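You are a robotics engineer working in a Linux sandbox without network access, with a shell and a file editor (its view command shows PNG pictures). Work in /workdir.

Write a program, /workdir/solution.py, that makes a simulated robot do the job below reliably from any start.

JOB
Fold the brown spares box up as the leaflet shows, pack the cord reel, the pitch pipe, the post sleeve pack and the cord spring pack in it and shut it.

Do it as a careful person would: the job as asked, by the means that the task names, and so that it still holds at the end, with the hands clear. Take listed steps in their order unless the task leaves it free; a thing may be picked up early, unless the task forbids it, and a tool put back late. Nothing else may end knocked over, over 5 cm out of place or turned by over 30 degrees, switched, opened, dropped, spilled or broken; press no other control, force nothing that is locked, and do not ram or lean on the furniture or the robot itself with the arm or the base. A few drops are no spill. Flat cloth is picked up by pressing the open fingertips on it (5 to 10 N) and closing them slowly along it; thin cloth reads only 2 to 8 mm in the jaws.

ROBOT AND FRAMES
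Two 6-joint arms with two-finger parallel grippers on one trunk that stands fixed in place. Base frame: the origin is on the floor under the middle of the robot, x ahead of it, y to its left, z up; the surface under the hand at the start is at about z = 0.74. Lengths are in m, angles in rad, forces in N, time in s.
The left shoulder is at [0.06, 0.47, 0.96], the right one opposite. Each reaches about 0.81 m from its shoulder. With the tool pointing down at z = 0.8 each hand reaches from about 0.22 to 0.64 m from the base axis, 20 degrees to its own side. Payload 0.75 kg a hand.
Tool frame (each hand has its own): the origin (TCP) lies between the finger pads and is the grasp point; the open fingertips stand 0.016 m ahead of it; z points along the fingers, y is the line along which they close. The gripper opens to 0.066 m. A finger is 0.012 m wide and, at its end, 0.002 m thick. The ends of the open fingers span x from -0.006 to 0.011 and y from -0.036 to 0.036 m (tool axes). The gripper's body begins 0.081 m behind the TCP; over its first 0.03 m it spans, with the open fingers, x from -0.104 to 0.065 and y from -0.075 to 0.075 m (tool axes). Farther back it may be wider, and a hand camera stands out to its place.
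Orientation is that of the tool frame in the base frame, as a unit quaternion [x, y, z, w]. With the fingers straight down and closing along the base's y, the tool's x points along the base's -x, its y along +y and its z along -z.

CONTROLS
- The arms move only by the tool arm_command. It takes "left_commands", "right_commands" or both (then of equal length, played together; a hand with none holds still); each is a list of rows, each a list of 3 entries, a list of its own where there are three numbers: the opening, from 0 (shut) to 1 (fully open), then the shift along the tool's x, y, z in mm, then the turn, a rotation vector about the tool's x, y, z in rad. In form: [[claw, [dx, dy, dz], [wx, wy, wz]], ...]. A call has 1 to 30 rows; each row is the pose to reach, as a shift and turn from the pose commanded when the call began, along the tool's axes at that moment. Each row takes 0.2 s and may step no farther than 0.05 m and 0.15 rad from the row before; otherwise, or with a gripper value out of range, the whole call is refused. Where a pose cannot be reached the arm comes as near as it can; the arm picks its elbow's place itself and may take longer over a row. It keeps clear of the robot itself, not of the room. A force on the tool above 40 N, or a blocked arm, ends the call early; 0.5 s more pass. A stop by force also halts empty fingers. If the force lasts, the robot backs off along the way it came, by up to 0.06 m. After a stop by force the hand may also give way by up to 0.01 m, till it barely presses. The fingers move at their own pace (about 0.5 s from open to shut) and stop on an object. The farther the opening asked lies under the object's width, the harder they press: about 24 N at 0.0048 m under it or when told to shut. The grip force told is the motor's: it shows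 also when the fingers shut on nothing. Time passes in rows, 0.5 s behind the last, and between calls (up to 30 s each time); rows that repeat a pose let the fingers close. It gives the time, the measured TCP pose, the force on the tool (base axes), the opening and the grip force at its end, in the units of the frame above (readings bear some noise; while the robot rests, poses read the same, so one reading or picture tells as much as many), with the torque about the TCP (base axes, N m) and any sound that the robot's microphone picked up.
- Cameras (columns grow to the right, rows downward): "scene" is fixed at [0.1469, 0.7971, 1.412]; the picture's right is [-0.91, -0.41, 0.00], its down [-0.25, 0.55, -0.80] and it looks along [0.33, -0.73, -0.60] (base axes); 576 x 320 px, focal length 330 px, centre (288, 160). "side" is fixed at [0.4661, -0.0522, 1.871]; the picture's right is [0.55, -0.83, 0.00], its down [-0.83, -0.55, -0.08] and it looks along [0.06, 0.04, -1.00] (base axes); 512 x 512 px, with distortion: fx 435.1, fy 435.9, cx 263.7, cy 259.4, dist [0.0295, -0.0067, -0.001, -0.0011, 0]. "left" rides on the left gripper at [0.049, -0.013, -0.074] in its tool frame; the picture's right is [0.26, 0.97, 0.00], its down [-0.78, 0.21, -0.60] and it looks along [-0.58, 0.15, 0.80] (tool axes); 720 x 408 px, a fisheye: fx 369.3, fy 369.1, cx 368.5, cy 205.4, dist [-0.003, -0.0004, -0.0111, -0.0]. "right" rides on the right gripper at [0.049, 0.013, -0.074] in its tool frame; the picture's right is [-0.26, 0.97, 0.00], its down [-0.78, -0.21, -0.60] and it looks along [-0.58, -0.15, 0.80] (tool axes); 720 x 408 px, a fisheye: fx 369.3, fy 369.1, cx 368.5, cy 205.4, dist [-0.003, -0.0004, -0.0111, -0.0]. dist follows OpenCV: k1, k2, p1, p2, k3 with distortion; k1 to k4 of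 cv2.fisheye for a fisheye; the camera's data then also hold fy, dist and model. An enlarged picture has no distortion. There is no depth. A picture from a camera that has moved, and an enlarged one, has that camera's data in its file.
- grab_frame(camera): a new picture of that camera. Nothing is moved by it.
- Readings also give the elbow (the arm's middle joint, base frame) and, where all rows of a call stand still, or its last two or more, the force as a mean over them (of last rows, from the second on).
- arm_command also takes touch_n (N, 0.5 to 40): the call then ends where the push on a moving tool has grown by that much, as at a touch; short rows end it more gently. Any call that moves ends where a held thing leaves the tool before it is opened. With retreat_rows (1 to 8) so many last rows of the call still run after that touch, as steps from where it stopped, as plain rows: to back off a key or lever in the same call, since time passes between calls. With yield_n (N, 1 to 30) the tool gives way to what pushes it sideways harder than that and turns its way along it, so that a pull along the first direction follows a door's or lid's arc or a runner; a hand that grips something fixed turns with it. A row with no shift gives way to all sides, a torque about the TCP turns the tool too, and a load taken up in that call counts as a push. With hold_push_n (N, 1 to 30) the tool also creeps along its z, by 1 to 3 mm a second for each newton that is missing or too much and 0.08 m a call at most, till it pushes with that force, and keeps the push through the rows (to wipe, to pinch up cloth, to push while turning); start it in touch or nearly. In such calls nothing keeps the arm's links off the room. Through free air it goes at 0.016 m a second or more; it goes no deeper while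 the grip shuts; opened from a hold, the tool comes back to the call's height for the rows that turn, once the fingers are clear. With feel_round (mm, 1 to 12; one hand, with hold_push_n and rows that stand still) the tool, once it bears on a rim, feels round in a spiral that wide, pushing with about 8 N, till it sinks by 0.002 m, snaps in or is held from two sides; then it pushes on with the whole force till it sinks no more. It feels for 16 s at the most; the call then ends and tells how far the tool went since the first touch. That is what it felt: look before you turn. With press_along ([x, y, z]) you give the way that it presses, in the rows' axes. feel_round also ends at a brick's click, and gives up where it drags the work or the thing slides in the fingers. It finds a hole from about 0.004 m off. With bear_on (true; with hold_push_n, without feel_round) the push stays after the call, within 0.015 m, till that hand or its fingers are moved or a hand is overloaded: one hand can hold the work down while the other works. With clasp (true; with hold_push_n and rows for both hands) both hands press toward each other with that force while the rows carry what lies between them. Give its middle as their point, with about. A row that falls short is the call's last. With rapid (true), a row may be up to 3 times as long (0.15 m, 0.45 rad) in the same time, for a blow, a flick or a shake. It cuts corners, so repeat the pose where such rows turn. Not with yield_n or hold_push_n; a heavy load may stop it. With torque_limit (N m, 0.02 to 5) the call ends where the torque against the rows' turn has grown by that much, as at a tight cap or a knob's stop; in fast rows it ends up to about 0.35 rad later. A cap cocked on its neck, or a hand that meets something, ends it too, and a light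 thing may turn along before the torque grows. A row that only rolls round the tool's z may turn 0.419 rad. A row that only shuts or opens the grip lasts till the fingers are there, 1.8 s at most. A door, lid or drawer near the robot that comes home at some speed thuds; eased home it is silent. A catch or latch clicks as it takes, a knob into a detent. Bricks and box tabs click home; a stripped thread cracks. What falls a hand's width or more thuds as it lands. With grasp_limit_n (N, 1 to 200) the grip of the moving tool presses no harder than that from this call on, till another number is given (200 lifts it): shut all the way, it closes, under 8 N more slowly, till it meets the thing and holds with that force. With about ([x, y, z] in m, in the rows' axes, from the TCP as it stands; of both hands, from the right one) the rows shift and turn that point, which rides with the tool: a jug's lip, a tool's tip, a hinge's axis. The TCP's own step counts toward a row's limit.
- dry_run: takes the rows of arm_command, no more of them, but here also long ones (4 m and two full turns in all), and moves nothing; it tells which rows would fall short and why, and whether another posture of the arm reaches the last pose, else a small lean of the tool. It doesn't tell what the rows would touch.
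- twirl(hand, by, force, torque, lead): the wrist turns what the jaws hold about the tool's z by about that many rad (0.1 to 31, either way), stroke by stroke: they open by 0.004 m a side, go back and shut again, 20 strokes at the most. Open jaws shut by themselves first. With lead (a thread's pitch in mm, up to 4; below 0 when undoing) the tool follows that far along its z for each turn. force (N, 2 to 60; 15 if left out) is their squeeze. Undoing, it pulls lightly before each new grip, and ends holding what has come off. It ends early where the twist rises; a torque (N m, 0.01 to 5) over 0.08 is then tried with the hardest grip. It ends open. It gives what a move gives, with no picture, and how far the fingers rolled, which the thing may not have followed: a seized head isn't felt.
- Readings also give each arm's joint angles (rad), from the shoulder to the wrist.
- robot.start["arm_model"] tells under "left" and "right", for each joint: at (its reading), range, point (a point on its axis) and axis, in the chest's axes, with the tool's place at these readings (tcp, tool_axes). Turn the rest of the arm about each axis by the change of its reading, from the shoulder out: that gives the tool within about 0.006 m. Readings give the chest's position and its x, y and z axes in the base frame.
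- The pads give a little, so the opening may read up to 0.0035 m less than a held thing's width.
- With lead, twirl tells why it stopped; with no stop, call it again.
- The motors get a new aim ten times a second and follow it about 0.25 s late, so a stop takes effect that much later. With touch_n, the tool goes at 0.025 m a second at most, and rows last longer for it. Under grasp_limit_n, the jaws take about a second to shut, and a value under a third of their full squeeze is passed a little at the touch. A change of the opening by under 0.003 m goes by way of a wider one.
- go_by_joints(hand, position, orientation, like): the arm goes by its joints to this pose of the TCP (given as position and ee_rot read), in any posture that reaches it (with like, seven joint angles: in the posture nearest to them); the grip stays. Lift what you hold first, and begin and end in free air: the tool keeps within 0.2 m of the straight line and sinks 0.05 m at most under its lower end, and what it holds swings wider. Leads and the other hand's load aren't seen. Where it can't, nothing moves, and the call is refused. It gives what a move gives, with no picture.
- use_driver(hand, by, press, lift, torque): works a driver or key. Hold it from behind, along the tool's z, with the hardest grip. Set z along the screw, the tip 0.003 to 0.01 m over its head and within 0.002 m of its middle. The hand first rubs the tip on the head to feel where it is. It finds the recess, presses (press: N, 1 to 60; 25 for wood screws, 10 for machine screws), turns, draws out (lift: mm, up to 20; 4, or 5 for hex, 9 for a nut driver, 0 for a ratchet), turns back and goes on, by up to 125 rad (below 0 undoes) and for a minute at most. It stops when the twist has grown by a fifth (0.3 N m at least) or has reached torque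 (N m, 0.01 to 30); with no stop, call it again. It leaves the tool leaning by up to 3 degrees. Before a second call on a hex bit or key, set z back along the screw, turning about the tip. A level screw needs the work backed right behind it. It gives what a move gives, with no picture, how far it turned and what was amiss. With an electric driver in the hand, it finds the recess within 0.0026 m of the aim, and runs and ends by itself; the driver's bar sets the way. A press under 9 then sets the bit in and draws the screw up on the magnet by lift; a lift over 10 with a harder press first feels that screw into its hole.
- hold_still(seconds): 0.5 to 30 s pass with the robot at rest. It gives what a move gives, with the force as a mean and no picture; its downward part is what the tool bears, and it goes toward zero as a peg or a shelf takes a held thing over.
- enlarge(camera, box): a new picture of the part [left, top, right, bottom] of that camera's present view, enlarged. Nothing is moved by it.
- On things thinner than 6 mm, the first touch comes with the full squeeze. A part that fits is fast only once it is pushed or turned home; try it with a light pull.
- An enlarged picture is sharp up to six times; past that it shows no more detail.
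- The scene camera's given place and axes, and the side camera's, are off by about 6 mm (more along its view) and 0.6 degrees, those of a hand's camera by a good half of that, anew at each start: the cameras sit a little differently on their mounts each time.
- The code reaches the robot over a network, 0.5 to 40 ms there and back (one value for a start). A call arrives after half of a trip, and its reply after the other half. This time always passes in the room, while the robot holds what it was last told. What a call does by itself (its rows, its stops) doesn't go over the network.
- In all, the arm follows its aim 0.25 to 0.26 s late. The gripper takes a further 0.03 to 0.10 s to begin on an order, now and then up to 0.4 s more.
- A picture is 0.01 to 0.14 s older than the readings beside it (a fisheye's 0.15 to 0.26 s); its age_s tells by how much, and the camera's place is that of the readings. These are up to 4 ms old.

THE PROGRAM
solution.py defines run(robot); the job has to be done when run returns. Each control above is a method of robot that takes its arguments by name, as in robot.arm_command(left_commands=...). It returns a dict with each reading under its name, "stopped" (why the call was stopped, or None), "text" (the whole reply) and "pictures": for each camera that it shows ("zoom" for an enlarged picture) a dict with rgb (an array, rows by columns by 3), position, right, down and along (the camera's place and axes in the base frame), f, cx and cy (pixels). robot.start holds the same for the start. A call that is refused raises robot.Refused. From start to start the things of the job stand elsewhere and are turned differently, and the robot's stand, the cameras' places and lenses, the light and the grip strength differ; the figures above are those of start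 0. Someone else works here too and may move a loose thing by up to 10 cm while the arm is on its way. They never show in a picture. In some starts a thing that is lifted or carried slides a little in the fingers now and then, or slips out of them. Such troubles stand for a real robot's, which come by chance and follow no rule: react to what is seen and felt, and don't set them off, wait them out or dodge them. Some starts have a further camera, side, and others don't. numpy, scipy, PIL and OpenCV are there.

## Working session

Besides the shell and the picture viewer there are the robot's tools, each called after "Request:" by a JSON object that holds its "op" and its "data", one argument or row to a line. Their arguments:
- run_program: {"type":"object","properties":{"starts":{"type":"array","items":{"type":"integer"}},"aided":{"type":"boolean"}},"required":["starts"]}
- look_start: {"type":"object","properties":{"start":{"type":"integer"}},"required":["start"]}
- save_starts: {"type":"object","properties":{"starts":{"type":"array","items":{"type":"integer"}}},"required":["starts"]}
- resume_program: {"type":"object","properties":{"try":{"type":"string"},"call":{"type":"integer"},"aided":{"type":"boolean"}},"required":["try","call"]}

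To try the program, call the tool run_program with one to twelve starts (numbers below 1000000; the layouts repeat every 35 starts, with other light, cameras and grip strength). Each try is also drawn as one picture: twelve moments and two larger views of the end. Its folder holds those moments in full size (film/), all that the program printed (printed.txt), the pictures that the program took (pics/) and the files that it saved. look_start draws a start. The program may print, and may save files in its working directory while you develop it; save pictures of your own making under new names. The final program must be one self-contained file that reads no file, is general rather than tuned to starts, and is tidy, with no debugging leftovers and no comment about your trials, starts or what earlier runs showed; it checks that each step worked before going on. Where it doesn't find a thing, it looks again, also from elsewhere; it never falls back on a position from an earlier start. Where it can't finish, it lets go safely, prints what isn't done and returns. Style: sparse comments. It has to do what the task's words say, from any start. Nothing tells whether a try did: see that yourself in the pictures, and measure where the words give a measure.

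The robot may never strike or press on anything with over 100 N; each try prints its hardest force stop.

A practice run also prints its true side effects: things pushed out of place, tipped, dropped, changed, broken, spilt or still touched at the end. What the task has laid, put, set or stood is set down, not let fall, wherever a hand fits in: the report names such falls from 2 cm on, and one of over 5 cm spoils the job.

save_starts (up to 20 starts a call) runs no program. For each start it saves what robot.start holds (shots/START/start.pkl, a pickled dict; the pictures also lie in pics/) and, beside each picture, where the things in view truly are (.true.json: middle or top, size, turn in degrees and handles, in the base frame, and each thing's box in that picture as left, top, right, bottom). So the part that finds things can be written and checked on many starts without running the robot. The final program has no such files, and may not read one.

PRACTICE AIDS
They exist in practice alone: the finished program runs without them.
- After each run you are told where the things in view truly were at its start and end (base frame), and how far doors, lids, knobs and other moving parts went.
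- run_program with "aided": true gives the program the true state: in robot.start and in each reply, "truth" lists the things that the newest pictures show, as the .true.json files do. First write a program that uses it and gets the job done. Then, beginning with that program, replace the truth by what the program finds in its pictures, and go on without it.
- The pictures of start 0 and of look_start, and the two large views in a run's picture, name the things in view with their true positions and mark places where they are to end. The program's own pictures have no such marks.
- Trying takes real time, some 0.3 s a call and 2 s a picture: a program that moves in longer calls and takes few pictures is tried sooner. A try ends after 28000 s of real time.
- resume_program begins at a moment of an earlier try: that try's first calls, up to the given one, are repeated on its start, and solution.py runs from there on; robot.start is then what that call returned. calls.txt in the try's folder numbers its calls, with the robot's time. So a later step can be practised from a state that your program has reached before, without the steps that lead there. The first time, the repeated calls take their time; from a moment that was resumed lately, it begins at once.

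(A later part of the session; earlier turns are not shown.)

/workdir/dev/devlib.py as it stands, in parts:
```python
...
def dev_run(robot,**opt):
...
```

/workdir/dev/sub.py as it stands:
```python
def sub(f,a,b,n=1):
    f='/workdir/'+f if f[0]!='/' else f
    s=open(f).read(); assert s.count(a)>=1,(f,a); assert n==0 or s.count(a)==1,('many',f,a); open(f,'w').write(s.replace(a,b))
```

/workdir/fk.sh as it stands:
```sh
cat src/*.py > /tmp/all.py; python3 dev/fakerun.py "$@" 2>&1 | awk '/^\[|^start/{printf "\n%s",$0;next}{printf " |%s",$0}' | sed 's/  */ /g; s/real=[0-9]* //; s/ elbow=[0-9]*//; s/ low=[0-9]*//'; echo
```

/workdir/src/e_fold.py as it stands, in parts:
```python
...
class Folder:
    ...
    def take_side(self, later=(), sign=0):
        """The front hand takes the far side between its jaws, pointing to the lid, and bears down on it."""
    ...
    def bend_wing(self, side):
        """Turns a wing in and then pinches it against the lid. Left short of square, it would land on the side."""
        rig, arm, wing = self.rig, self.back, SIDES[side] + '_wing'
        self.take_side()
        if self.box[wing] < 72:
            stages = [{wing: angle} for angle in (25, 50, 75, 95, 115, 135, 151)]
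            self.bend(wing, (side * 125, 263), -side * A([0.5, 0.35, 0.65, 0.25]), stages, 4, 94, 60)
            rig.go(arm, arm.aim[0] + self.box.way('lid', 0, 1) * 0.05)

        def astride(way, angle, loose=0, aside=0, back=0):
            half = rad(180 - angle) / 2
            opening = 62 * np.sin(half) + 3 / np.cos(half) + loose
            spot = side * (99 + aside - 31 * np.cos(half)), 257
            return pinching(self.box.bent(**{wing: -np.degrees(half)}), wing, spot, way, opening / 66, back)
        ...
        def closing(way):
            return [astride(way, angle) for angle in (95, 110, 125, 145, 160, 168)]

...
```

```bash
cd /workdir && cat dev/devlib.py logs.sh sum.sh top.sh build.sh
```

```text
import glob,sys,pickle,time,os,traceback
SRC=os.environ.get('SRC','/workdir/src')
exec(compile(''.join(open(f).read() for f in sorted(glob.glob(SRC+'/*.py'))),'/tmp/all.py','exec'))
from scipy.spatial import cKDTree
np.set_printoptions(precision=4,suppress=True,linewidth=200)
OPT=dict(trust=False,pics=False,notes=True,stop=None,skip=0)
def r1(v,n=1): return str(np.round(A(v,float),n).tolist()).replace(',','')
class Spy:
    def __init__(s,robot,n=0): s.r=robot; s.start=robot.start; s.Refused=robot.Refused; s.n=n; s.truth={}; s.fresh=set(); s.clock=0; s.note(robot.start)
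    def note(s,r):
        if r.get('truth'): s.fresh=set()
        for t in r.get('truth') or []:
            k=t['name'].replace('brown spares box ',''); s.truth[k]=t; s.fresh.add(k)
        for l in r.get('text','').split('\n'):
            if l and not(l.startswith(('left','right','clock','chest','taken','stops so far')) and 'short' not in l or 'times; it has' in l): print('   >>',s.n,l[:200])
        if 'clock' in r: s.clock=r['clock']
    def __getattr__(s,name):
        def f(**k):
            s.n+=1; r=getattr(s.r,name)(**k); s.note(r); return r
        return f
LONG={'right side':'side','left side':'side','right front ear':'front_ear','left front ear':'front_ear','right back ear':'back_ear','left back ear':'back_ear','front wall':'front_wall','wall top':'wall_top','inner wall':'inner_wall','back wall':'back_wall','lid':'lid','lid flap':'flap','right lid wing':'wing','left lid wing':'wing'}
def short(n): return ''.join(w[0] for w in n.split('_')).upper() if '_' in n and n not in('front_wall','far_wing') else {'front_wall':'FRONT','far_wing':'FWG'}.get(n,n)
def true_angles(rig,mirror,fresh=True):
    out={}
    for k,t in rig.robot.truth.items():
        if k in LONG and(not fresh or k in rig.robot.fresh):
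            pre=('far_' if(mirror>0)==k.startswith('right') else 'near_') if k.startswith(('left','right')) else ''
            out[pre+LONG[k]]=t['now']
    return out
def true_pose(rig):
    T=rig.robot.truth; t=T['brown spares box']; yaw=rad(t['yaw'])
    ks=[k for k in('lid flap','lid','back wall','front wall') if k in rig.robot.fresh and abs(T[k]['pivot'][2]-0.7415)<0.002]
    if ks:
        k=ks[0]; d=(A(T[k]['pivot'])-t['centre'])*(-1 if k=='front wall' else 1); y2=np.arctan2(d[1],d[0])-np.pi/2
        if abs(wrap(y2-yaw))<rad(0.8): yaw+=np.clip(wrap(y2-yaw),-rad(0.5),rad(0.5))
    return A([*t['centre'][:2],yaw])
def aided(rig): return 'brown spares box' in getattr(rig.robot,'truth',{})
def pose_err(rig,box):
    e=box.pose-true_pose(rig); e[2]=wrap(e[2]); return e*[1000,1000,57.3]
def plain(v): return(v.name,{k:x for k,x in v.data.items()},None if v.arm is None else v.motors)
def unplain(p,errors,sight={}):
    arm=None
    if p[2] is not None:
        arm=Arm(p[0]); arm.motors=p[2]; m=sight.get(p[0],True); arm.sight=m is True or cv2.imdecode(m,0)>0
    return View(p[1],p[0],arm,errors[p[0]])
def dump(self,kind,views,**extra):
    rig=self.rig
    if aided(rig): extra.update(true=true_pose(rig),angles=true_angles(rig,self.box.mirror),old=true_angles(rig,self.box.mirror,False),items={n:rig.robot.truth.get(n) for n,_,_ in ITEMS})
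    V=[(n,{**d,'rgb':cv2.imencode('.webp',d['rgb'],[cv2.IMWRITE_WEBP_QUALITY,101])[1]},m) for n,d,m in map(plain,views)]
    pickle.dump(dict(views=V,errors=rig.errors,state=self.box.state,mirror=self.box.mirror,todo=self.todo,sight={a.name:a.sight is True or cv2.imencode('.png',a.sight*np.uint8(255))[1] for a in rig.arms},**extra),open(f'{kind}_{rig.robot.n:04d}.pk','wb'))
def load(path):
    d=pickle.load(open(path,'rb')); d['views']=[unplain((n,{**p,'rgb':cv2.imdecode(p['rgb'],1)},m),d['errors'],d.get('sight',{})) for n,p,m in d['views']]
    for v in d['views']:
        if v.arm and v.name in d.get('sight',{}): v.arm.sight=d['sight'][v.name] is True or cv2.imdecode(d['sight'][v.name],0)>0
    d['box']=Box(d['state'],d['mirror']); return d
def _note(self,tag,arm,cam='scene',pic=False,shape=None):
    if not OPT['notes'] or isinstance(self.rig,Rehearsal): return
    rig=self.rig; box=self.box; p=box.local(arm.pose[0]); e=p-box.local(arm.aim[0]); more=''
    if pic and OPT['pics']: rig.overview(arm.pose[0]+A(list(product(*[(-.09,.09)]*3))))
    elif cam and OPT['pics'] and aided(rig): rig.call('grab_frame',camera='scene')
    if OPT['pics'] and aided(rig) and(cam or pic): more=' '.join(f'{short(k)}={v:.0f}' for k,v in true_angles(rig,box.mirror).items() if abs(v-box[k])>2.5)+' d'+r1(-pose_err(rig,box))
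    print(f'    [{rig.robot.n}] {tag}: p',r1(p,0),'err',r1(e),'F',r1(box.local(box.at(0,0)+arm.felt*MM),0),'w %.1f N %.0f'%(arm.width*1000,arm.squeeze),more)
def _note_near(self,views):
    b,res=exactly(views,self.box); d=self.box.local(b.at(0,0))
    print(f'    [{self.rig.robot.n}] near: misfit {misfit(views,self.box,0):.3f} shift',r1([*d[:2],np.degrees(b.pose[2]-self.box.pose[2])]),len(res))
    dump(self,'near',views)
def _note_cal(self,views,misses):
    rig=self.rig; print(f'  [{rig.robot.n}] cal n={len(misses)} med={np.median(misses):.2f}',r1(self.box.pose,3),'err '+r1(pose_err(rig,self.box)) if aided(rig) else '')
    for n,e in rig.errors.items(): print('     ',n,r1(e*1000,0))
    dump(self,'cal',views)
def _note_fit(self,views,loose,misses):
    rig=self.rig; b=self.box; T=true_angles(rig,b.mirror) if aided(rig) else {}
    names=[n for n in PANELS if n in loose or abs(T.get(n,b[n])-b[n])>5]
    print(f'  [{rig.robot.n}] t={rig.robot.clock:.0f} fit',r1([b.pose[0]*1000,b.pose[1]*1000,np.degrees(b.pose[2])]),'err '+r1(pose_err(rig,b)) if aided(rig) else '',' '.join(f'{short(n)}={b[n]:.0f}'+(f'({T[n]:.0f})' if n in T else '') for n in names),f'n={np.sum(misses<1.5)}/{len(misses)} mis={misfit(views,b):.3f}')
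    dump(self,'fit',views,loose=loose,before=self.__dict__.get('before'))
    if OPT['trust'] and T:
        bad={n:a for n,a in T.items() if abs(a-b[n])>7 and n not in('wall_top','inner_wall')}
        if bad: print('     TRUTH used for',list(bad)); self.box=b.bent(**bad)
        if np.abs(pose_err(rig,b)*[1,1,3]).max()>9: print('     TRUTH used for pose'); e=pose_err(rig,b)/[1000,1000,57.3]; self.box=self.box.placed(b.pose-e)
def _note_failed(self,f): print(f'  [{self.rig.robot.n}] FAILED:',f)
def _note_item(self,tag,item,yaw=None):
    T=getattr(self.rig.robot,'truth',{}).get(item.name); s=''
    if yaw is not None:
        s=r1(item.p[:2],3)
        if T: s+=' err '+r1([*(item.p-T['centre'])[:2]*1000,np.degrees(wrap(2*(item.yaw-rad(T['yaw'])))/2)*(not item.round)])+f" tilt {T['tilt']}"
    if yaw is not None or OPT['notes']: print(f'    [{self.rig.robot.n}] {tag}',s)
def _sees(self,box,arms):
    views=[self.look(a) for a in arms]; _note_near(self.job,views); return misfit(views,box,0)<0.06
Rig.sees=_sees
Folder.note=_note; Job.note_cal=_note_cal; Job.note_fit=_note_fit; Job.note_failed=_note_failed; Packer.note_item=_note_item
_settle,_find=Rig.settle,Item.find
def settle(self,*arms,**k):
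    before=[(a.way.copy(),a.aim_q-a.q,np.linalg.norm(a.pose[0]-a.aim[0])) for a in arms]; _settle(self,*arms,**k)
    with open('settle.txt','a') as f:
        for a,(w,m,e) in zip(arms,before): print(self.robot.n,a.side,*np.round(np.r_[a.aim_q,w,m*1000,e*1000,np.linalg.norm(a.pose[0]-a.aim[0])*1000],2),file=f)
def find(self,views):
    ok=_find(self,views); job=OPT.get('job')
    if job:
        if len(views)==1: dump(job,'item',views,item=self.name)
        if ok: job.note_item(f'{self.name} found ({self.score:.2f})',self,0)
        else: print('    ',self.name,'not found in',len(views),round(self.score,2))
    return ok
Rig.settle,Item.find=settle,find
class Halt(Exception): pass
def checkpoint(job,what):
    rig=job.rig; r=rig.robot
    w=watched(rig)
    if w: print('        ',w)
    print(f'[{r.n}] t={r.clock:.0f} real={time.time()-T0:.0f} {what}')
    if isinstance(r,Spy) and not isinstance(r.r,Fake):
        sc=rig.scene; rig.robot=None; rig.scene=plain(sc)
        pickle.dump((job,r.n,r.truth),open(f'state_{r.n:04d}.pkl','wb')); rig.robot=r; rig.scene=sc
    if OPT['stop'] and OPT['stop'] in what: raise Halt()
_repeat,_handle,_measure=Job.attempt,Job.handle,Job.measure
def repeat(self,what,action,*a,**k):
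    def act():
        if not isinstance(self.rig,Rehearsal): checkpoint(self,what)
        action()
    return _repeat(self,what,act,*a,**k)
def handle(self,item,what,action,done):
    def act(): checkpoint(self,what); action()
    return _handle(self,item,what,act,done)
def measure(self,*a,**k):
    self.before=self.box.state; return _measure(self,*a,**k)
Job.attempt,Job.handle,Job.measure=repeat,handle,measure
T0=time.time()
def resumed(robot):
    best=[]
    for f in sorted(glob.glob('/workdir/runs/*/state_*.pkl'),reverse=True):
        job,n,truth=pickle.load(open(f,'rb'))
        if sum(np.abs(a.chain(a.motors)[0]-robot.start[a.name+'_position']).sum() for a in job.rig.arms)<0.002 and abs(job.__dict__.get('clock',robot.start['clock'])-robot.start['clock'])<12:
            print('resumed',f); job.rig.robot=Spy(robot,n); job.rig.robot.truth={**truth,**job.rig.robot.truth}; job.rig.scene=unplain(job.rig.scene,job.rig.errors); return job
    raise RuntimeError('no state')
_cp=checkpoint
def checkpoint(job,what): job.clock=job.rig.robot.clock; _cp(job,what)
def dev_run(robot,**opt):
    OPT.update(opt); out=sys.stdout; sys.stdout=open('log.txt','w',buffering=1); end='done'
    job=resumed(robot) if robot.start['clock']>3 else Job(Spy(robot))
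    OPT['job']=job.rig.job=job; parts=['begin','fold_tray','fold_lid','pack','shut']
    try:
        if OPT.get('first'): OPT['first'](job)
        for p in parts[parts.index(job.__dict__.get('part','begin')):]: job.part=p; getattr(job,p)()
        checkpoint(job,'END')
    except Halt: end='halted'
    except (Failed,robot.Refused) as f: end=f'not done: {job.todo} ({f})'; traceback.print_exc(limit=-2,file=sys.stdout); job.rig.let_go(job.free_height())
    except Exception: end='crash'; traceback.print_exc(file=sys.stdout)
    print(end,f't={job.rig.robot.clock:.0f} real={time.time()-T0:.0f}'); print(end,file=out)

def _grid(x,y,z,step=14):
    ax=[np.linspace(a,b,max(2,int(np.ceil((b-a)/step))+1)) for a,b in(x,y,z)]
    P=np.stack(np.meshgrid(*ax,indexing='ij'),-1); m=np.ones(P.shape[:3],bool); m[1:-1,1:-1,1:-1]=False
    return P[m]*MM
DBODY=np.vstack([_grid((-25,22),(-75,75),(-130,-97)),_grid((-107,-55),(-22,22),(-145,-105)),_grid((-55,-25),(-15,15),(-150,-120)),_grid((27,62),(-30,30),(-125,-88)),_grid((-28,25),(-30,30),(-235,-130),20)])
def hand_cloud(arm,q,grip):
    p,R=arm.tip(q); o=grip*33; F=[]
    for d in(0,12,25,40,55,75,97):
        w=6+min(d,60)*0.3; t=2+min(d,75)*0.38
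        for s in(-1,1):
            for x in(-w,0,w): F+=[(x,s*(o+d*0.08),-d),(x,s*(o+t),-d)]
    P=np.vstack([A(F)*MM,DBODY])@R.T+p
    pts=arm.chain(q)[2]; e,w=pts[2],pts[3]; ax=unit(w-e); u=unit(cross(ax,Z)); v=cross(ax,u)
    return np.vstack([P,A([e+(w-e)*s+0.035*(u*np.cos(a)+v*np.sin(a)) for s in np.linspace(0,1.08,12) for a in np.arange(6)*np.pi/3])])
def _cloud():
    K,P=[],[]
    for k,(_,_,_,o) in enumerate(PANELS.values()):
        o=A(o,np.float32)
        for x in np.arange(o[:,0].min(),o[:,0].max()+6,6):
            for y in np.arange(o[:,1].min(),o[:,1].max()+6,6):
                if cv2.pointPolygonTest(o,(float(x),float(y)),True)>-1.5: K.append(k); P.append((x,y,1.5))
    return A(K),A(P)
CLOUD=_cloud()
def watched(rig):
    w=rig.__dict__.get('watch',{}); rig.watch={}
    return ' '.join(f'{k}={v*1000:.0f}' for k,v in w.items())
_play,_swing=Rig.play,Rig.swing
def _watched(self,rows,**k):
    w=self.__dict__.setdefault('watch',{}); job=self.__dict__.get('job')
    T=cKDTree(job.box.points(*CLOUD)) if self.__dict__.get('swinging') and job and job.box else None
    for i in range(len(next(iter(rows.values())))):
        C={a:hand_cloud(a,rows[a][i][4],rows[a][i][2]) if a in rows else hand_cloud(a,a.aim_q,a.grip) for a in self.arms}
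        P=np.vstack(list(C.values()))
        for key,val in(('handsS' if self.__dict__.get('swinging') else 'hands',cKDTree(C[self.left]).query(C[self.right],distance_upper_bound=0.2)[0].min()),('plat',np.hypot(np.maximum(P[:,0]-0.18,0),np.maximum(P[:,2]-0.833,0)).min()),
                       ('-foot',-(P[:,0]-(P[:,2]-TABLE)*0.45)[np.abs(P[:,1])<0.4].max(initial=0)),('low',min(c[84:,2].min() for c in C.values())-TABLE),('elbow',min(rows[a][i][4][2] for a in rows)/10),('q4',min(rows[a][i][4][4] for a in rows)/10),
                       ('box',min(T.query(C[a],distance_upper_bound=0.2)[0].min() for a in rows) if T else 9)):
            w[key]=min(w.get(key,0.999),val)
    return _play(self,rows,**k)
def _swung(self,*a,**k):
    self.swinging=True
    try: return _swing(self,*a,**k)
    finally: self.swinging=False
class Fake:
    Refused=RuntimeError
    def __init__(s,start):
        s.arms={n:Arm(n) for n in('left','right')}; s.cmd={}; s.g={}; s.n=0; s.t=0
        for n,a in s.arms.items(): s.cmd[n]=(A(start[n+'_position']),Rotation.from_quat(start[n+'_ee_rot']).as_matrix()); s.g[n]=1
        s.start={**s.reply(),'pictures':start['pictures']}
    def reply(s):
        r={'stopped':None,'text':'','clock':s.t}
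        for n,a in s.arms.items():
            p,R=s.cmd[n]; q=a.solve(p+R@TIP,R)
            if q is None: q=s.__dict__[n]
            s.__dict__[n]=q; j=np.insert(q*a.signs,2,0)
            r.update({n+'_position':p,n+'_ee_rot':Rotation.from_matrix(R).as_quat(),n+'_joint angles':j,n+'_grip_width':max(0.003,s.g[n]*0.066) if abs(s.g[n]*66-39)>0.1 else 0.044,n+'_contact_force':[0,0,0]})
        return r
    def arm_command(s,**k):
        for n in s.arms:
            if n+'_commands' in k:
                rows=k[n+'_commands']; g,d,w=rows[-1]; p,R=s.cmd[n]; s.cmd[n]=(p+R@A(d)*MM,R@rot(w)); s.g[n]=g
        s.t+=0.5+0.2*len(rows)
        return s.reply()
    def go_by_joints(s,**k): return s.reply()
def draw(v,box,e=None):
    im=v.data['rgb'][:,:,::-1].copy()
    for c in np.split(v.project(box.outlines()),np.flatnonzero(np.diff(CORNERS[0]))+1): cv2.polylines(im,[(c*16).astype(np.int32)],True,(255,255,0),1,cv2.LINE_AA,4)
    if e is not None:
        for p in e.uv: cv2.circle(im,(int(p[0]*16),int(p[1]*16)),24,(0,0,255),-1,cv2.LINE_AA,4)
    return im
def classes(v):
    cl=v.data['rgb'][:,:,::-1]//3; cl[v.pale]=255; cl[v.card]=(0,140,255); cl[v.table]=(0,120,0); return cl
# logs.sh n [width]: logs of the last n runs
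for d in $(ls -d /workdir/runs/* | tail -$1); do echo "== $d"; cut -c1-${2:-170} $d/log.txt | sed 's/\.0\b//g; s/^ *//' ; done
# sum.sh dirs...: failures and ends of runs
for d in "$@"; do echo "== $d"; grep -h "FAILED\|^not done\|^done\|crash\|^halted\|Error" $d/log.txt | grep -v "^devlib" | sed 's/ (the readings.*//; s/; the commanded.*//; s/^ *//' | cut -c1-150; done
# top.sh dirs...: the steps, fits and failures of runs
for d in "$@"; do echo "== $d"; grep -v "^    \[.*: p \|^      *\(left\|right\|scene\) \[\|width \|near: \|^  File\|^    [a-z]\|^Traceback\|\^^" $d/log.txt | sed 's/\.0\b//g; s/^ *//; s/ real=[0-9]*//; s/ tilt 0//; s/; the commanded.*//; s/stopped in row/row/; s/the held thing //' | cut -c1-${W:-140}; done
# build.sh: the self-contained program from src
cat src/*.py | grep -v '^ *self\.note\|^ *self\.score = ' > final.py && python3 -m py_compile final.py && python3 -m pyflakes final.py 2>/dev/null; grep -n "note" final.py; wc -l final.py
```

Request:
{"op": "resume_program", "data": {
  "try": "078_start2",
  "call": 431,
  "aided": true
}}

```text
start 2: the program ran to its end; ended at 898 s after 142 calls; force stops 0; side effects: none; picture: runs/087_start2/film.png
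truly, at the start (base frame, m): brown spares box middle [0.395, 0.125, 0.741], turned 154.0 degrees; cord reel middle [0.444, 0.397, 0.751], turned -47.0 degrees; brown spares box inside top [0.394, 0.123, 0.743], turned 154.0 degrees; pitch pipe middle [0.598, 0.412, 0.749], turned -116.0 degrees; post sleeve pack middle [0.476, -0.25, 0.75], turned -134.0 degrees; cord spring pack middle [0.608, -0.254, 0.749], turned -126.0 degrees; brown spares box inner wall middle [0.47, 0.277, 0.741], turned to -0.0 degrees (shut 90.0, open 0.0); brown spares box wall top middle [0.458, 0.251, 0.741], turned to -0.0 degrees (shut 90.0, open 0.0); brown spares box front wall middle [0.445, 0.225, 0.741], turned to -0.0 degrees (shut 90.0, open 0.0); brown spares box right front ear middle [0.335, 0.279, 0.741], turned to -0.0 degrees (shut 90.0, open 0.0); brown spares box lid middle [0.298, -0.072, 0.741], turned to -0.0 degrees (shut 90.0, open 0.0); brown spares box left lid wing middle [0.397, -0.124, 0.741], turned to 0.0 degrees (shut 90.0, open 0.0); brown spares box back wall middle [0.345, 0.024, 0.741], turned to -0.0 degrees (shut 90.0, open 0.0); brown spares box left back ear middle [0.455, -0.03, 0.741], turned to 0.0 degrees (shut 90.0, open 0.0); brown spares box lid flap middle [0.253, -0.164, 0.741], turned to 0.0 degrees (shut 90.0, open 0.0); brown spares box left front ear middle [0.554, 0.172, 0.741], turned to -0.0 degrees (shut 90.0, open 0.0)
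truly, at the end (base frame, m): brown spares box middle [0.375, -0.026, 0.741], turned 171.0 degrees; cord reel middle [0.444, 0.449, 0.751], turned -39.0 degrees; brown spares box inside top [0.375, -0.028, 0.743], turned 171.0 degrees; pitch pipe middle [0.598, 0.412, 0.749], turned -116.0 degrees; post sleeve pack middle [0.561, -0.343, 0.75], turned -148.0 degrees; cord spring pack middle [0.59, -0.435, 0.749], turned -144.0 degrees; brown spares box lid flap middle [0.34, -0.24, 0.922], turned to 61.1 degrees (shut 90.0, open 0.0); brown spares box right lid wing middle [0.258, -0.171, 0.852], turned to 88.6 degrees (shut 90.0, open 0.0); brown spares box wall top middle [0.389, 0.056, 0.793], turned to 88.5 degrees (shut 90.0, open 0.0); brown spares box lid middle [0.347, -0.2, 0.838], turned to 15.9 degrees (shut 90.0, open 0.0); brown spares box front wall middle [0.389, 0.06, 0.767], turned to 89.4 degrees (shut 90.0, open 0.0); brown spares box inner wall middle [0.388, 0.053, 0.768], turned to 90.7 degrees (shut 90.0, open 0.0); brown spares box left lid wing middle [0.439, -0.201, 0.852], turned to 90.9 degrees (shut 90.0, open 0.0); brown spares box right back ear middle [0.295, -0.095, 0.767], turned to 94.1 degrees (shut 90.0, open 0.0); brown spares box right side middle [0.28, -0.01, 0.767], turned to 90.2 degrees (shut 90.0, open 0.0); brown spares box left side middle [0.47, -0.042, 0.767], turned to 90.6 degrees (shut 90.0, open 0.0)
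truly, parts that move: brown spares box inner wall turns from 90 (shut) to 0 (open) degrees: -0 at the start, -0 to 90.7 on the way, 90.7 at the end; brown spares box wall top turns from 90 (shut) to 0 (open) degrees: -0 at the start, -0 to 88.6 on the way, 88.5 at the end; brown spares box front wall turns from 90 (shut) to 0 (open) degrees: -0 at the start, -0 to 89.4 on the way, 89.4 at the end; brown spares box right front ear turns from 90 (shut) to 0 (open) degrees: -0 at the start, -0 to -0 on the way, -0 at the end; brown spares box lid turns from 90 (shut) to 0 (open) degrees: -0 at the start, -0 to 20.2 on the way, 15.9 at the end; brown spares box left lid wing turns from 90 (shut) to 0 (open) degrees: 0 at the start, 0 to 153.9 on the way, 90.9 at the end; brown spares box back wall turns from 90 (shut) to 0 (open) degrees: -0 at the start, -0 to 46.8 on the way, 37.2 at the end; brown spares box left back ear turns from 90 (shut) to 0 (open) degrees: 0 at the start, 0 to 93.1 on the way, 92.9 at the end
halted
```

```bash
cd /workdir && ./logs.sh 1 175; sed -n 200,255p src/e_fold.py
```

```text
== /workdir/runs/087_start2
resumed /workdir/runs/086_start2/state_0431.pkl
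[431] t=650 real=0 folding the far wing in
[438] near: misfit 0.000 shift [1.5 -0.4 0.3] 9
[440] side taken: p [97 -35 32] err [0.3 0.9 3.2] F [10 6 -0] w 1.9 N 33 BW=43 d[5.4 0.1 -0.1]
[444] before: p [124 179 150] err [-1.1 0.2 0.1] F [2 -1 3] w 65.9 N 0 BW=43 d[5.4 0.1 -0.1]
[446] pinched: p [123 179 147] err [-2.2 -0.3 -2.9] F [3 -3 2] w 1.9 N 33 BW=44 d[5.4 1.1 -0.1]
[449] bent: p [65 168 156] err [1.4 3.2 -1.5] F [7 -6 -1] w 1.9 N 34 FWG=148 flap=-30 d[3.4 0.1 -0.1]
[453] free: p [87 151 223] err [-0.7 0.6 -2.1] F [0 0 -5] w 32.7 N 0 FWG=85 flap=-14 d[4.4 1.1 -0.1]
[458] beside: p [82 167 147] err [0.9 0.6 -2] F [9 -3 -2] w 63.7 N 0 FWG=85 flap=-14 d[5.4 1.1 -0.1]
>> 459 stopped in row 17 (right hand): the held thing left the tool; the commanded pose is now the measured one
>> 460 stopped in row 2 (right hand): the held thing left the tool; the commanded pose is now the measured one
[463] flat: p [71 174 145] err [2.3 0.3 -1] F [0 1 2] w 10.3 N 6 lid=20 FWG=154 BW=43 flap=-10 d[2.4 4.1 -2.6]
[473] t=723 fit [369.7 -25.5 169.7] err [-6.3 -0.5 0.2] BW=44 lid=13(18) flap=-5(-10) FWG=90(91) NW=1(1) n=495/576 mis=0.002
[473] t=723 real=99 folding the near wing in
[478] near: misfit 0.000 shift [1.3 -0.3 0.5] 9
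[480] side taken: p [97 -35 29] err [0.1 0.5 0.3] F [7 3 -0] w 1.9 N 33 BW=40 d[5.3 0.5 -0.2]
[485] before: p [-127 189 144] err [-1.5 -0.2 1] F [-1 5 0] w 65.6 N 0 lid=18 BW=40 flap=-10 d[4.3 1.5 0.3]
[487] pinched: p [-126 187 145] err [-0.5 -2.5 1.1] F [-2 5 1] w 1.9 N 33 flap=-10 d[5.3 2.5 -0.2]
[490] bent: p [-64 176 151] err [-0.5 -0.4 -0.9] F [0 -0 3] w 1.9 N 33 lid=20 flap=-23 NW=147 d[3.3 4.5 -1.7]
[494] free: p [-87 167 220] err [1 -1.4 -0.1] F [-0 -0 -4] w 32.7 N 0 lid=17 BW=41 flap=-14 NW=85 d[4.3 3.5 -0.3]
[498] beside: p [-83 179 142] err [-1.5 1.2 -2] F [-4 4 -0] w 63.7 N 0 lid=18 flap=-13 NW=85 d[5.3 2.5 -0.7]
>> 499 stopped in row 14 (right hand): the held thing left the tool; the commanded pose is now the measured one
>> 500 stopped in row 4 (right hand): the held thing left the tool; the commanded pose is now the measured one
[503] flat: p [-72 187 136] err [-4.1 1.9 -3.7] F [-2 1 4] w 9.5 N 5 lid=18 flap=-8 NW=147 d[11.3 2.5 2.3]
[513] t=798 fit [368.9 -24.7 169.4] err [-6.1 0.3 0] BW=43 lid=16(18) flap=-9(-10) FWG=89(91) NW=85(87) n=489/575 mis=0.002
[513] t=798 real=217 folding the near wing in
[521] near: misfit 0.000 shift [0.8 -0.1 0.2] 7
[523] side taken: p [97 -37 29] err [0.7 -0.8 0.5] F [8 5 -1] w 1.9 N 33  d[6.1 -0.3 0.6]
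[527] beside: p [-83 178 142] err [-1.9 0.5 -1.6] F [-4 5 -0] w 65.9 N 0  d[6.1 -0.3 0.1]
>> 528 stopped in row 17 (right hand): the held thing left the tool; the commanded pose is now the measured one
[531] flat: p [-71 186 136] err [-3 2.2 -3.8] F [-2 1 2] w 8.9 N 4 BW=40 NW=150 d[9.1 -0.3 2.6]
[541] t=847 fit [368.6 -25.4 170.2] err [-6.4 -0.4 0.2] BW=44 lid=15(18) flap=-7(-10) FWG=89(91) NW=87(89) n=515/598 mis=0.002
[541] t=847 real=290 folding the flap in
[549] near: misfit 0.000 shift [1 -0.3 0.4] 8
[551] side taken: p [97 -36 31] err [0.6 0.4 2.1] F [-11 -6 2] w 1.9 N 33 BW=41 flap=-10 d[6.4 0.4 -0.2]
[555] before: p [-35 217 187] err [0 0.6 -1.8] F [-3 4 0] w 65.9 N 0 lid=18 BW=41 flap=-10 d[6.4 0.4 -0.1]
[557] pinched: p [-35 216 187] err [0.4 -1.1 -2] F [-1 2 1] w 1.9 N 33 lid=18 BW=41 d[6.4 0.4 0.3]
[560] bent: p [-35 235 143] err [0.3 -1.7 -1] F [-2 6 3] w 1.9 N 33 lid=17 BW=27 flap=112 d[6.4 -0.6 0.5]
[564] free: p [-45 176 221] err [0.6 0.2 -2.4] F [-2 9 -3] w 32.7 N 0 BW=37 flap=61 d[6.4 -0.6 0.5]
[573] t=898 fit [368.9 -26.7 170.7] err [-6.1 -0.7 0.1] BW=39 lid=14(16) flap=65(61) FWG=89(91) NW=86(89) n=484/572 mis=0.002
halted t=898 real=364
        rig.rise(*rig.arms)
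        self.box = box.bent(**{name: 88})

    def fold_ear(self, side, end):
        """Turns an ear round its corner and pinches it towards its wall. Left short of square, it would jam the end wall."""
        box, rig = self.box, self.rig
        arm, name = self.back if end > 0 else self.front, ear_name(side, end)
        holding = self.hold(self.front, (0, -15), 90, 22) if end > 0 else self.hold(self.back, (0, 45), -90, 38)
        hook = Hook(arm, box.at(side * 96.5, end * 83.3), box.along(side, 0), box.along(0, -end * (0.65 + 0.15 * end)), 0, 0)

        def goals(*places):
            path = [hook.at(outer, 10 if opening == 66 else 13, opening) for outer, _, opening in places]
            return [Goal(g.p + box.along(0, end * place[1]) * MM, g.R, g.grip) for g, place in zip(path, places)]

        fresh, start = box[name] < 60, min(44, 33 - 36 * np.tan(rad(box[name])))
        self.approach({arm: goals((start, 36, 66) if fresh else (8, 62, 50))[0], **holding})
        rig.move({self.holder: self.bear(0) + self.bear(11)}, speed=0.05)
        if fresh:
            rig.move({arm: goals((min(0, start), 42, 66), (-25, 36, 66), (-40, 18, 66), (-42, -7, 66))}, speed=0.06, wait=2)
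            self.note('105', arm)
            rig.move({arm: goals((-40, 62, 66), (8, 62, 50))}, speed=0.1)
            self.note('back', arm)
        rig.move({arm: goals((8, 0, 48), (6, -15, 40), (4, -28, 32), (2, -36, 19.5 - 1.5 * end if fresh else 15))}, speed=0.06, wait=26)
        self.note('pinch', arm)
        rig.move({arm: goals((5, -25, 36), (8, 0, 48), (8, 30, 48))}, speed=0.1)
        rig.rise(*rig.arms)
        self.box = box.bent(**{name: 92})

    def roll_front(self, x=55):
        """Lifts the tray by a side to get under the front panel, then raises it and rolls the inner wall over the ears."""
        box, rig, arm = self.box, self.rig, self.front
        hook = Hook(arm, box.at(x, -86.6), box.along(0, -1), 0 * Z, 45, 107)
        wall = Hook(self.back, box.at(96.5, 35), box.along(1, 0), box.along(0, -0.8), 0, 0)

        def way(degrees):
            return A([np.cos(rad(degrees)), np.sin(rad(degrees))])

        def inner(wall, top, roll, s):
            return A([0, 1.5]) + 50.9 * way(wall) + 6.8 * way(wall + top) + s * way(wall + roll) + 1.5 * way(wall + roll - 90)

        def behind(wall, top, roll, opening):
            tip = inner(wall, top, roll, 49) - 12 * way(max(wall + roll, 66))
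            return hook.at(*(tip - opening * way(135)), opening)

        def astride(top, roll, lean, s):
            tip, across = inner(90, top, roll, s), way(-lean)
            corner = A([1.5, 53.5]) - tip
            opening = max((1.5 - tip[0]) / across[0], corner @ across - 0.08 * corner @ way(90 - lean))
            hook.lean(lean)
            return hook.at(*(tip + across * opening), opening, -Z * 3)

        self.approach({arm: hook.at(122, 12, 0), self.back: wall.at(15, 28, 30)})
        rig.move({self.back: [wall.at(1.5, 28, 0)]}, wait=3)
        rig.move({self.back: [wall.at(1.5, 62, 0)]}, speed=0.05, wait=1)
        rig.move({arm: [hook.at(116, 7, 0), hook.at(100, 7, 0)]}, speed=0.05)
        self.note('under', arm)
```

```bash
cd /workdir && ls runs/087_start2/pics | grep zoom | head -40; cat dev/mont.py
```

```text
479_zoom.json
479_zoom.png
497_zoom.json
497_zoom.png
506_zoom.json
506_zoom.png
511_zoom.json
511_zoom.png
522_zoom.json
522_zoom.png
539_zoom.json
539_zoom.png
547_zoom.json
547_zoom.png
552_zoom.json
552_zoom.png
562_zoom.json
562_zoom.png
577_zoom.json
577_zoom.png
581_zoom.json
581_zoom.png
591_zoom.json
591_zoom.png
611_zoom.json
611_zoom.png
624_zoom.json
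624_zoom.png
import sys,cv2,numpy as np,os
fs=sys.argv[1:]; C=int(os.environ.get('C',4)); W=1900//C; H=int(os.environ.get('H',W*0.8)); ims=[]
for f in fs:
    im=cv2.imread(f); k=min(W/im.shape[1],H/im.shape[0]); im=cv2.resize(im,None,fx=k,fy=k,interpolation=cv2.INTER_AREA if k<1 else cv2.INTER_CUBIC); o=np.zeros((H,W,3),np.uint8); o[:im.shape[0],:im.shape[1]]=im[:H,:W]
    cv2.putText(o,os.path.basename(f)[:-4],(5,18),0,0.6,(255,255,255),1); ims.append(o)
while len(ims)%C: ims.append(ims[0]*0)
cv2.imwrite('/workdir/v/a.png',np.vstack([np.hstack(ims[i:i+C]) for i in range(0,len(ims),C)]))
```

```bash
cd /workdir && P=runs/087_start2/pics; C=3 python3 dev/mont.py $P/506_zoom.png $P/511_zoom.png $P/547_zoom.png $P/552_zoom.png $P/577_zoom.png $P/581_zoom.png
```

```text
(no output)
```

View /workdir/v/a.png

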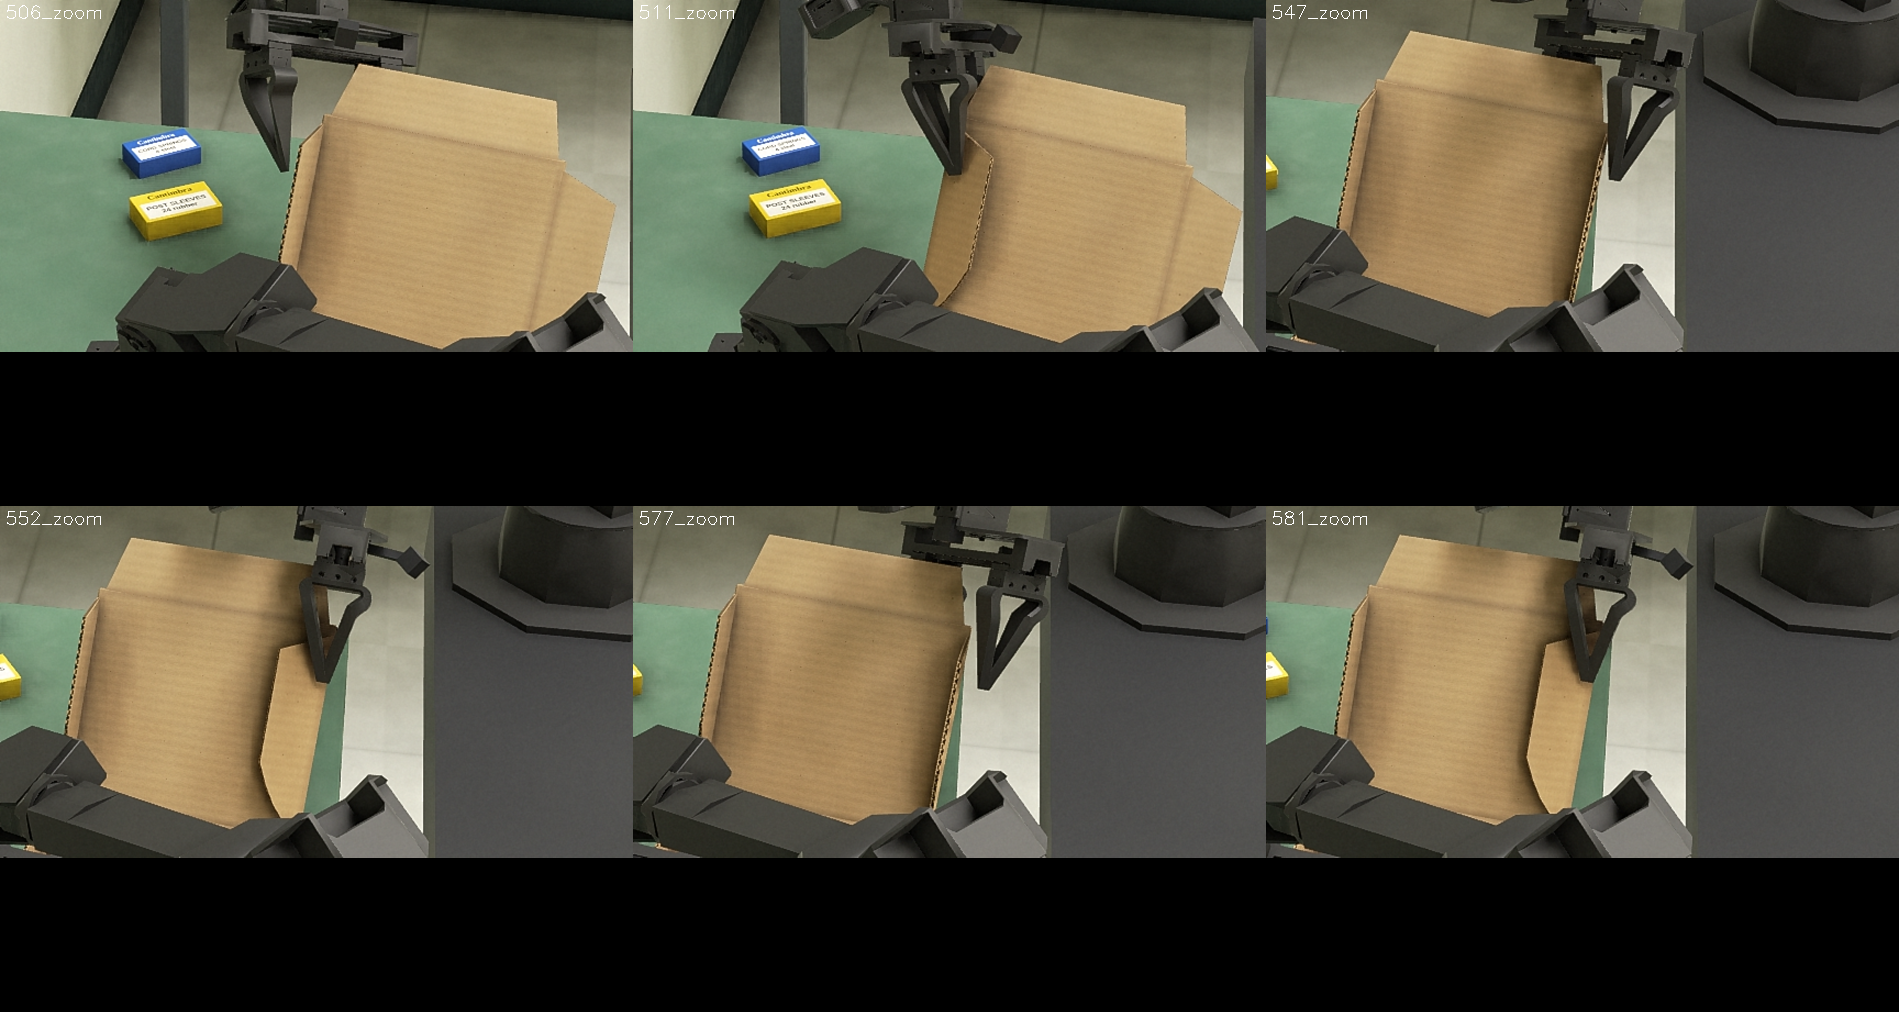

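```bash
cd /workdir && python3 - <<'E'
import sys; sys.path.insert(0,'dev')
from sub import sub
sub('src/e_fold.py',"""        self.take_side()
        if self.box[wing] < 72:
""","""        fresh = self.box[wing] < 72
        self.take_side()
        if fresh:
""")
sub('src/e_fold.py',"(95, 110, 125, 145, 160, 168)]","(95, 110, 125, 145, 160, 171 if fresh else 173.5)]")
E
cat > solution.py <<'E'
import sys; sys.path.insert(0,'/workdir/dev')
from devlib import *
def run(robot): dev_run(robot,trust=False,pics=False,notes=True)
E
cat src/*.py > /tmp/all.py; ./fk.sh 2 2>&1 | tail -3; nproc
```

```text
[364] t=758 moving the box into reach | handsS=48 plat=66 -foot=-508 q4=33 box=51 hands=151
[373] t=777 shutting the lid | handsS=42 plat=89 -foot=-468 q4=57 box=48 hands=85
[396] t=826 END
2
```

Request:
{"op": "run_program", "data": {
  "starts": [1,2,3,4,8,9,11,12,13,14,15,24],
  "aided": true
}}

```text
start 1: the program ran to its end; ended at 1710 s after 1012 calls; force stops 0; side effects: none; picture: runs/088_start1/film.png
truly, at the start (base frame, m): brown spares box middle [0.4, 0.019, 0.741], turned 162.0 degrees; cord reel middle [0.619, 0.273, 0.751], turned 154.0 degrees; brown spares box inside top [0.4, 0.018, 0.743], turned 162.0 degrees; pitch pipe middle [0.297, 0.279, 0.749], turned -164.0 degrees; post sleeve pack middle [0.536, -0.27, 0.75], turned -69.0 degrees; cord spring pack middle [0.559, -0.367, 0.749], turned 108.0 degrees; brown spares box right front ear middle [0.318, 0.163, 0.741], turned to -0.0 degrees (shut 90.0, open 0.0); brown spares box wall top middle [0.443, 0.154, 0.741], turned to -0.0 degrees (shut 90.0, open 0.0); brown spares box inner wall middle [0.451, 0.181, 0.741], turned to -0.0 degrees (shut 90.0,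 open 0.0); brown spares box front wall middle [0.434, 0.126, 0.741], turned to -0.0 degrees (shut 90.0, open 0.0); brown spares box right side middle [0.284, 0.056, 0.741], turned to 0.0 degrees (shut 90.0, open 0.0); brown spares box right back ear middle [0.25, -0.051, 0.741], turned to 0.0 degrees (shut 90.0, open 0.0); brown spares box left front ear middle [0.55, 0.09, 0.741], turned to -0.0 degrees (shut 90.0, open 0.0); brown spares box right lid wing middle [0.227, -0.159, 0.741], turned to 0.0 degrees (shut 90.0, open 0.0); brown spares box back wall middle [0.366, -0.088, 0.741], turned to -0.0 degrees (shut 90.0, open 0.0); brown spares box lid middle [0.334, -0.19, 0.741], turned to 0.0 degrees (shut 90.0, open 0.0)
truly, at the end (base frame, m): brown spares box middle [0.367, -0.032, 0.741], turned -180.0 degrees; cord reel middle [0.412, -0.063, 0.754], turned 45.0 degrees; brown spares box inside top [0.367, -0.034, 0.743], turned -180.0 degrees; pitch pipe middle [0.411, -0.004, 0.752], turned 105.0 degrees; post sleeve pack middle [0.323, -0.065, 0.753], turned -180.0 degrees; cord spring pack middle [0.325, -0.007, 0.752], turned 0.0 degrees; brown spares box wall top middle [0.367, 0.051, 0.793], turned to 87.8 degrees (shut 90.0, open 0.0); brown spares box lid flap middle [0.367, 0.043, 0.771], turned to 87.2 degrees (shut 90.0, open 0.0); brown spares box front wall middle [0.367, 0.054, 0.767], turned to 89.4 degrees (shut 90.0, open 0.0); brown spares box inner wall middle [0.367, 0.047, 0.768], turned to 91.4 degrees (shut 90.0, open 0.0); brown spares box back wall middle [0.368, -0.12, 0.767], turned to 87.6 degrees (shut 90.0, open 0.0); brown spares box right front ear middle [0.3, 0.051, 0.766], turned to 89.6 degrees (shut 90.0, open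 0.0); brown spares box left front ear middle [0.434, 0.051, 0.767], turned to 89.6 degrees (shut 90.0, open 0.0); brown spares box lid middle [0.367, -0.04, 0.792], turned to 92.4 degrees (shut 90.0, open 0.0); brown spares box right back ear middle [0.3, -0.116, 0.766], turned to 89.5 degrees (shut 90.0, open 0.0); brown spares box left back ear middle [0.436, -0.116, 0.767], turned to 89.4 degrees (shut 90.0, open 0.0)
truly, parts that move: brown spares box right front ear turns from 90 (shut) to 0 (open) degrees: -0 at the start, -67.9 to 157.2 on the way, 89.6 at the end; brown spares box wall top turns from 90 (shut) to 0 (open) degrees: -0 at the start, -0 to 97.4 on the way, 87.8 at the end; brown spares box inner wall turns from 90 (shut) to 0 (open) degrees: -0 at the start, -0 to 111.9 on the way, 91.4 at the end; brown spares box front wall turns from 90 (shut) to 0 (open) degrees: -0 at the start, -0 to 90.6 on the way, 89.4 at the end; brown spares box right side turns from 90 (shut) to 0 (open) degrees: 0 at the start, 0 to 157.8 on the way, 91.1 at the end; brown spares box right back ear turns from 90 (shut) to 0 (open) degrees: 0 at the start, -67.9 to 162.4 on the way, 89.5 at the end; brown spares box left front ear turns from 90 (shut) to 0 (open) degrees: -0 at the start, -39.6 to 156.4 on the way, 89.6 at the end; brown spares box right lid wing turns from 90 (shut) to 0 (open) degrees: 0 at the start, 0 to 167.5 on the way, 98.5 at the end
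done

start 2: the program ran to its end; ended at 1389 s after 885 calls; force stops 1, the hardest at 45 N; side effects: none; picture: runs/088_start2/film.png
truly, at the start (base frame, m): brown spares box middle [0.395, 0.125, 0.741], turned 154.0 degrees; cord reel middle [0.444, 0.397, 0.751], turned -47.0 degrees; brown spares box inside top [0.394, 0.123, 0.743], turned 154.0 degrees; pitch pipe middle [0.598, 0.412, 0.749], turned -116.0 degrees; post sleeve pack middle [0.476, -0.25, 0.75], turned -134.0 degrees; cord spring pack middle [0.608, -0.254, 0.749], turned -126.0 degrees; brown spares box inner wall middle [0.47, 0.277, 0.741], turned to -0.0 degrees (shut 90.0, open 0.0); brown spares box wall top middle [0.458, 0.251, 0.741], turned to -0.0 degrees (shut 90.0, open 0.0); brown spares box front wall middle [0.445, 0.225, 0.741], turned to -0.0 degrees (shut 90.0, open 0.0); brown spares box right front ear middle [0.335, 0.279, 0.741], turned to -0.0 degrees (shut 90.0, open 0.0); brown spares box lid middle [0.298, -0.072, 0.741], turned to -0.0 degrees (shut 90.0, open 0.0); brown spares box left lid wing middle [0.397, -0.124, 0.741], turned to 0.0 degrees (shut 90.0, open 0.0); brown spares box back wall middle [0.345, 0.024, 0.741], turned to -0.0 degrees (shut 90.0, open 0.0); brown spares box left back ear middle [0.455, -0.03, 0.741], turned to 0.0 degrees (shut 90.0, open 0.0); brown spares box lid flap middle [0.253, -0.164, 0.741], turned to 0.0 degrees (shut 90.0, open 0.0); brown spares box left front ear middle [0.554, 0.172, 0.741], turned to -0.0 degrees (shut 90.0, open 0.0)
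truly, at the end (base frame, m): brown spares box middle [0.396, -0.003, 0.741], turned 171.0 degrees; brown spares box inside top [0.396, -0.004, 0.743], turned 171.0 degrees; pitch pipe middle [0.435, 0.022, 0.752], turned 118.0 degrees; post sleeve pack middle [0.349, -0.022, 0.753], turned 170.0 degrees; cord spring pack middle [0.358, 0.037, 0.752], turned 171.0 degrees; brown spares box wall top middle [0.409, 0.08, 0.793], turned to 87.8 degrees (shut 90.0, open 0.0); brown spares box lid flap middle [0.408, 0.072, 0.772], turned to 87.9 degrees (shut 90.0, open 0.0); brown spares box front wall middle [0.41, 0.083, 0.767], turned to 89.4 degrees (shut 90.0, open 0.0); brown spares box inner wall middle [0.409, 0.076, 0.768], turned to 91.4 degrees (shut 90.0, open 0.0); brown spares box back wall middle [0.382, -0.089, 0.767], turned to 87.8 degrees (shut 90.0, open 0.0); brown spares box right front ear middle [0.343, 0.09, 0.767], turned to 89.6 degrees (shut 90.0, open 0.0); brown spares box left front ear middle [0.475, 0.069, 0.767], turned to 89.6 degrees (shut 90.0, open 0.0); brown spares box lid middle [0.395, -0.009, 0.793], turned to 91.8 degrees (shut 90.0, open 0.0); brown spares box right back ear middle [0.316, -0.073, 0.767], turned to 93.0 degrees (shut 90.0, open 0.0); brown spares box left back ear middle [0.45, -0.094, 0.767], turned to 92.8 degrees (shut 90.0, open 0.0); brown spares box right lid wing middle [0.305, 0.008, 0.773], turned to 92.3 degrees (shut 90.0, open 0.0)
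truly, parts that move: brown spares box inner wall turns from 90 (shut) to 0 (open) degrees: -0 at the start, -0 to 112 on the way, 91.4 at the end; brown spares box wall top turns from 90 (shut) to 0 (open) degrees: -0 at the start, -0 to 98 on the way, 87.8 at the end; brown spares box front wall turns from 90 (shut) to 0 (open) degrees: -0 at the start, -0 to 90.6 on the way, 89.4 at the end; brown spares box right front ear turns from 90 (shut) to 0 (open) degrees: -0 at the start, -48.8 to 156.7 on the way, 89.6 at the end; brown spares box lid turns from 90 (shut) to 0 (open) degrees: -0 at the start, -0.1 to 91.8 on the way, 91.8 at the end; brown spares box left lid wing turns from 90 (shut) to 0 (open) degrees: 0 at the start, -0.5 to 160.4 on the way, 93.1 at the end; brown spares box back wall turns from 90 (shut) to 0 (open) degrees: -0 at the start, -0.1 to 91.2 on the way, 87.8 at the end; brown spares box left back ear turns from 90 (shut) to 0 (open) degrees: 0 at the start, -27.9 to 161.3 on the way, 92.8 at the end
done

start 3: the program ran to its end; ended at 1098 s after 665 calls; force stops 0; side effects: none; picture: runs/088_start3/film.png
truly, at the start (base frame, m): brown spares box middle [0.437, 0.072, 0.741], turned -179.0 degrees; cord reel middle [0.495, 0.335, 0.751], turned -145.0 degrees; brown spares box inside top [0.437, 0.07, 0.743], turned -179.0 degrees; pitch pipe middle [0.378, 0.354, 0.749], turned 3.0 degrees; post sleeve pack middle [0.333, -0.351, 0.75], turned 123.0 degrees; cord spring pack middle [0.474, -0.427, 0.749], turned -156.0 degrees; brown spares box right lid wing middle [0.33, -0.153, 0.741], turned to 0.0 degrees (shut 90.0, open 0.0); brown spares box right back ear middle [0.318, -0.042,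 0.741], turned to 0.0 degrees (shut 90.0, open 0.0); brown spares box lid middle [0.442, -0.147, 0.741], turned to 0.0 degrees (shut 90.0, open 0.0); brown spares box back wall middle [0.44, -0.04, 0.741], turned to -0.0 degrees (shut 90.0, open 0.0); brown spares box right front ear middle [0.313, 0.182, 0.741], turned to -0.0 degrees (shut 90.0, open 0.0); brown spares box front wall middle [0.435, 0.184, 0.741], turned to -0.0 degrees (shut 90.0, open 0.0); brown spares box wall top middle [0.434, 0.213, 0.741], turned to -0.0 degrees (shut 90.0, open 0.0); brown spares box inner wall middle [0.434, 0.241, 0.741], turned to -0.0 degrees (shut 90.0, open 0.0); brown spares box lid flap middle [0.444, -0.25, 0.741], turned to 0.0 degrees (shut 90.0, open 0.0); brown spares box right side middle [0.315, 0.069, 0.741], turned to 0.0 degrees (shut 90.0, open 0.0)
truly, at the end (base frame, m): brown spares box middle [0.373, -0.01, 0.741], turned 175.0 degrees; cord reel middle [0.41, -0.045, 0.754], turned 103.0 degrees; pitch pipe middle [0.413, 0.01, 0.752], turned -112.0 degrees; post sleeve pack middle [0.322, -0.036, 0.753], turned -5.0 degrees; cord spring pack middle [0.327, 0.019, 0.752], turned 175.0 degrees; brown spares box wall top middle [0.38, 0.073, 0.793], turned to 88.7 degrees (shut 90.0, open 0.0); brown spares box lid flap middle [0.379, 0.065, 0.771], turned to 87.3 degrees (shut 90.0, open 0.0); brown spares box front wall middle [0.38, 0.076, 0.767], turned to 89.4 degrees (shut 90.0, open 0.0); brown spares box inner wall middle [0.38, 0.069, 0.768], turned to 90.4 degrees (shut 90.0, open 0.0); brown spares box left front ear middle [0.447, 0.067, 0.767], turned to 89.6 degrees (shut 90.0, open 0.0); brown spares box back wall middle [0.365,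 -0.098, 0.767], turned to 87.7 degrees (shut 90.0, open 0.0); brown spares box right front ear middle [0.314, 0.078, 0.766], turned to 89.6 degrees (shut 90.0, open 0.0); brown spares box lid middle [0.372, -0.017, 0.792], turned to 92.4 degrees (shut 90.0, open 0.0); brown spares box right back ear middle [0.299, -0.086, 0.766], turned to 92.2 degrees (shut 90.0, open 0.0); brown spares box left back ear middle [0.434, -0.098, 0.767], turned to 91.6 degrees (shut 90.0, open 0.0); brown spares box left lid wing middle [0.463, -0.022, 0.772], turned to 94.5 degrees (shut 90.0, open 0.0)
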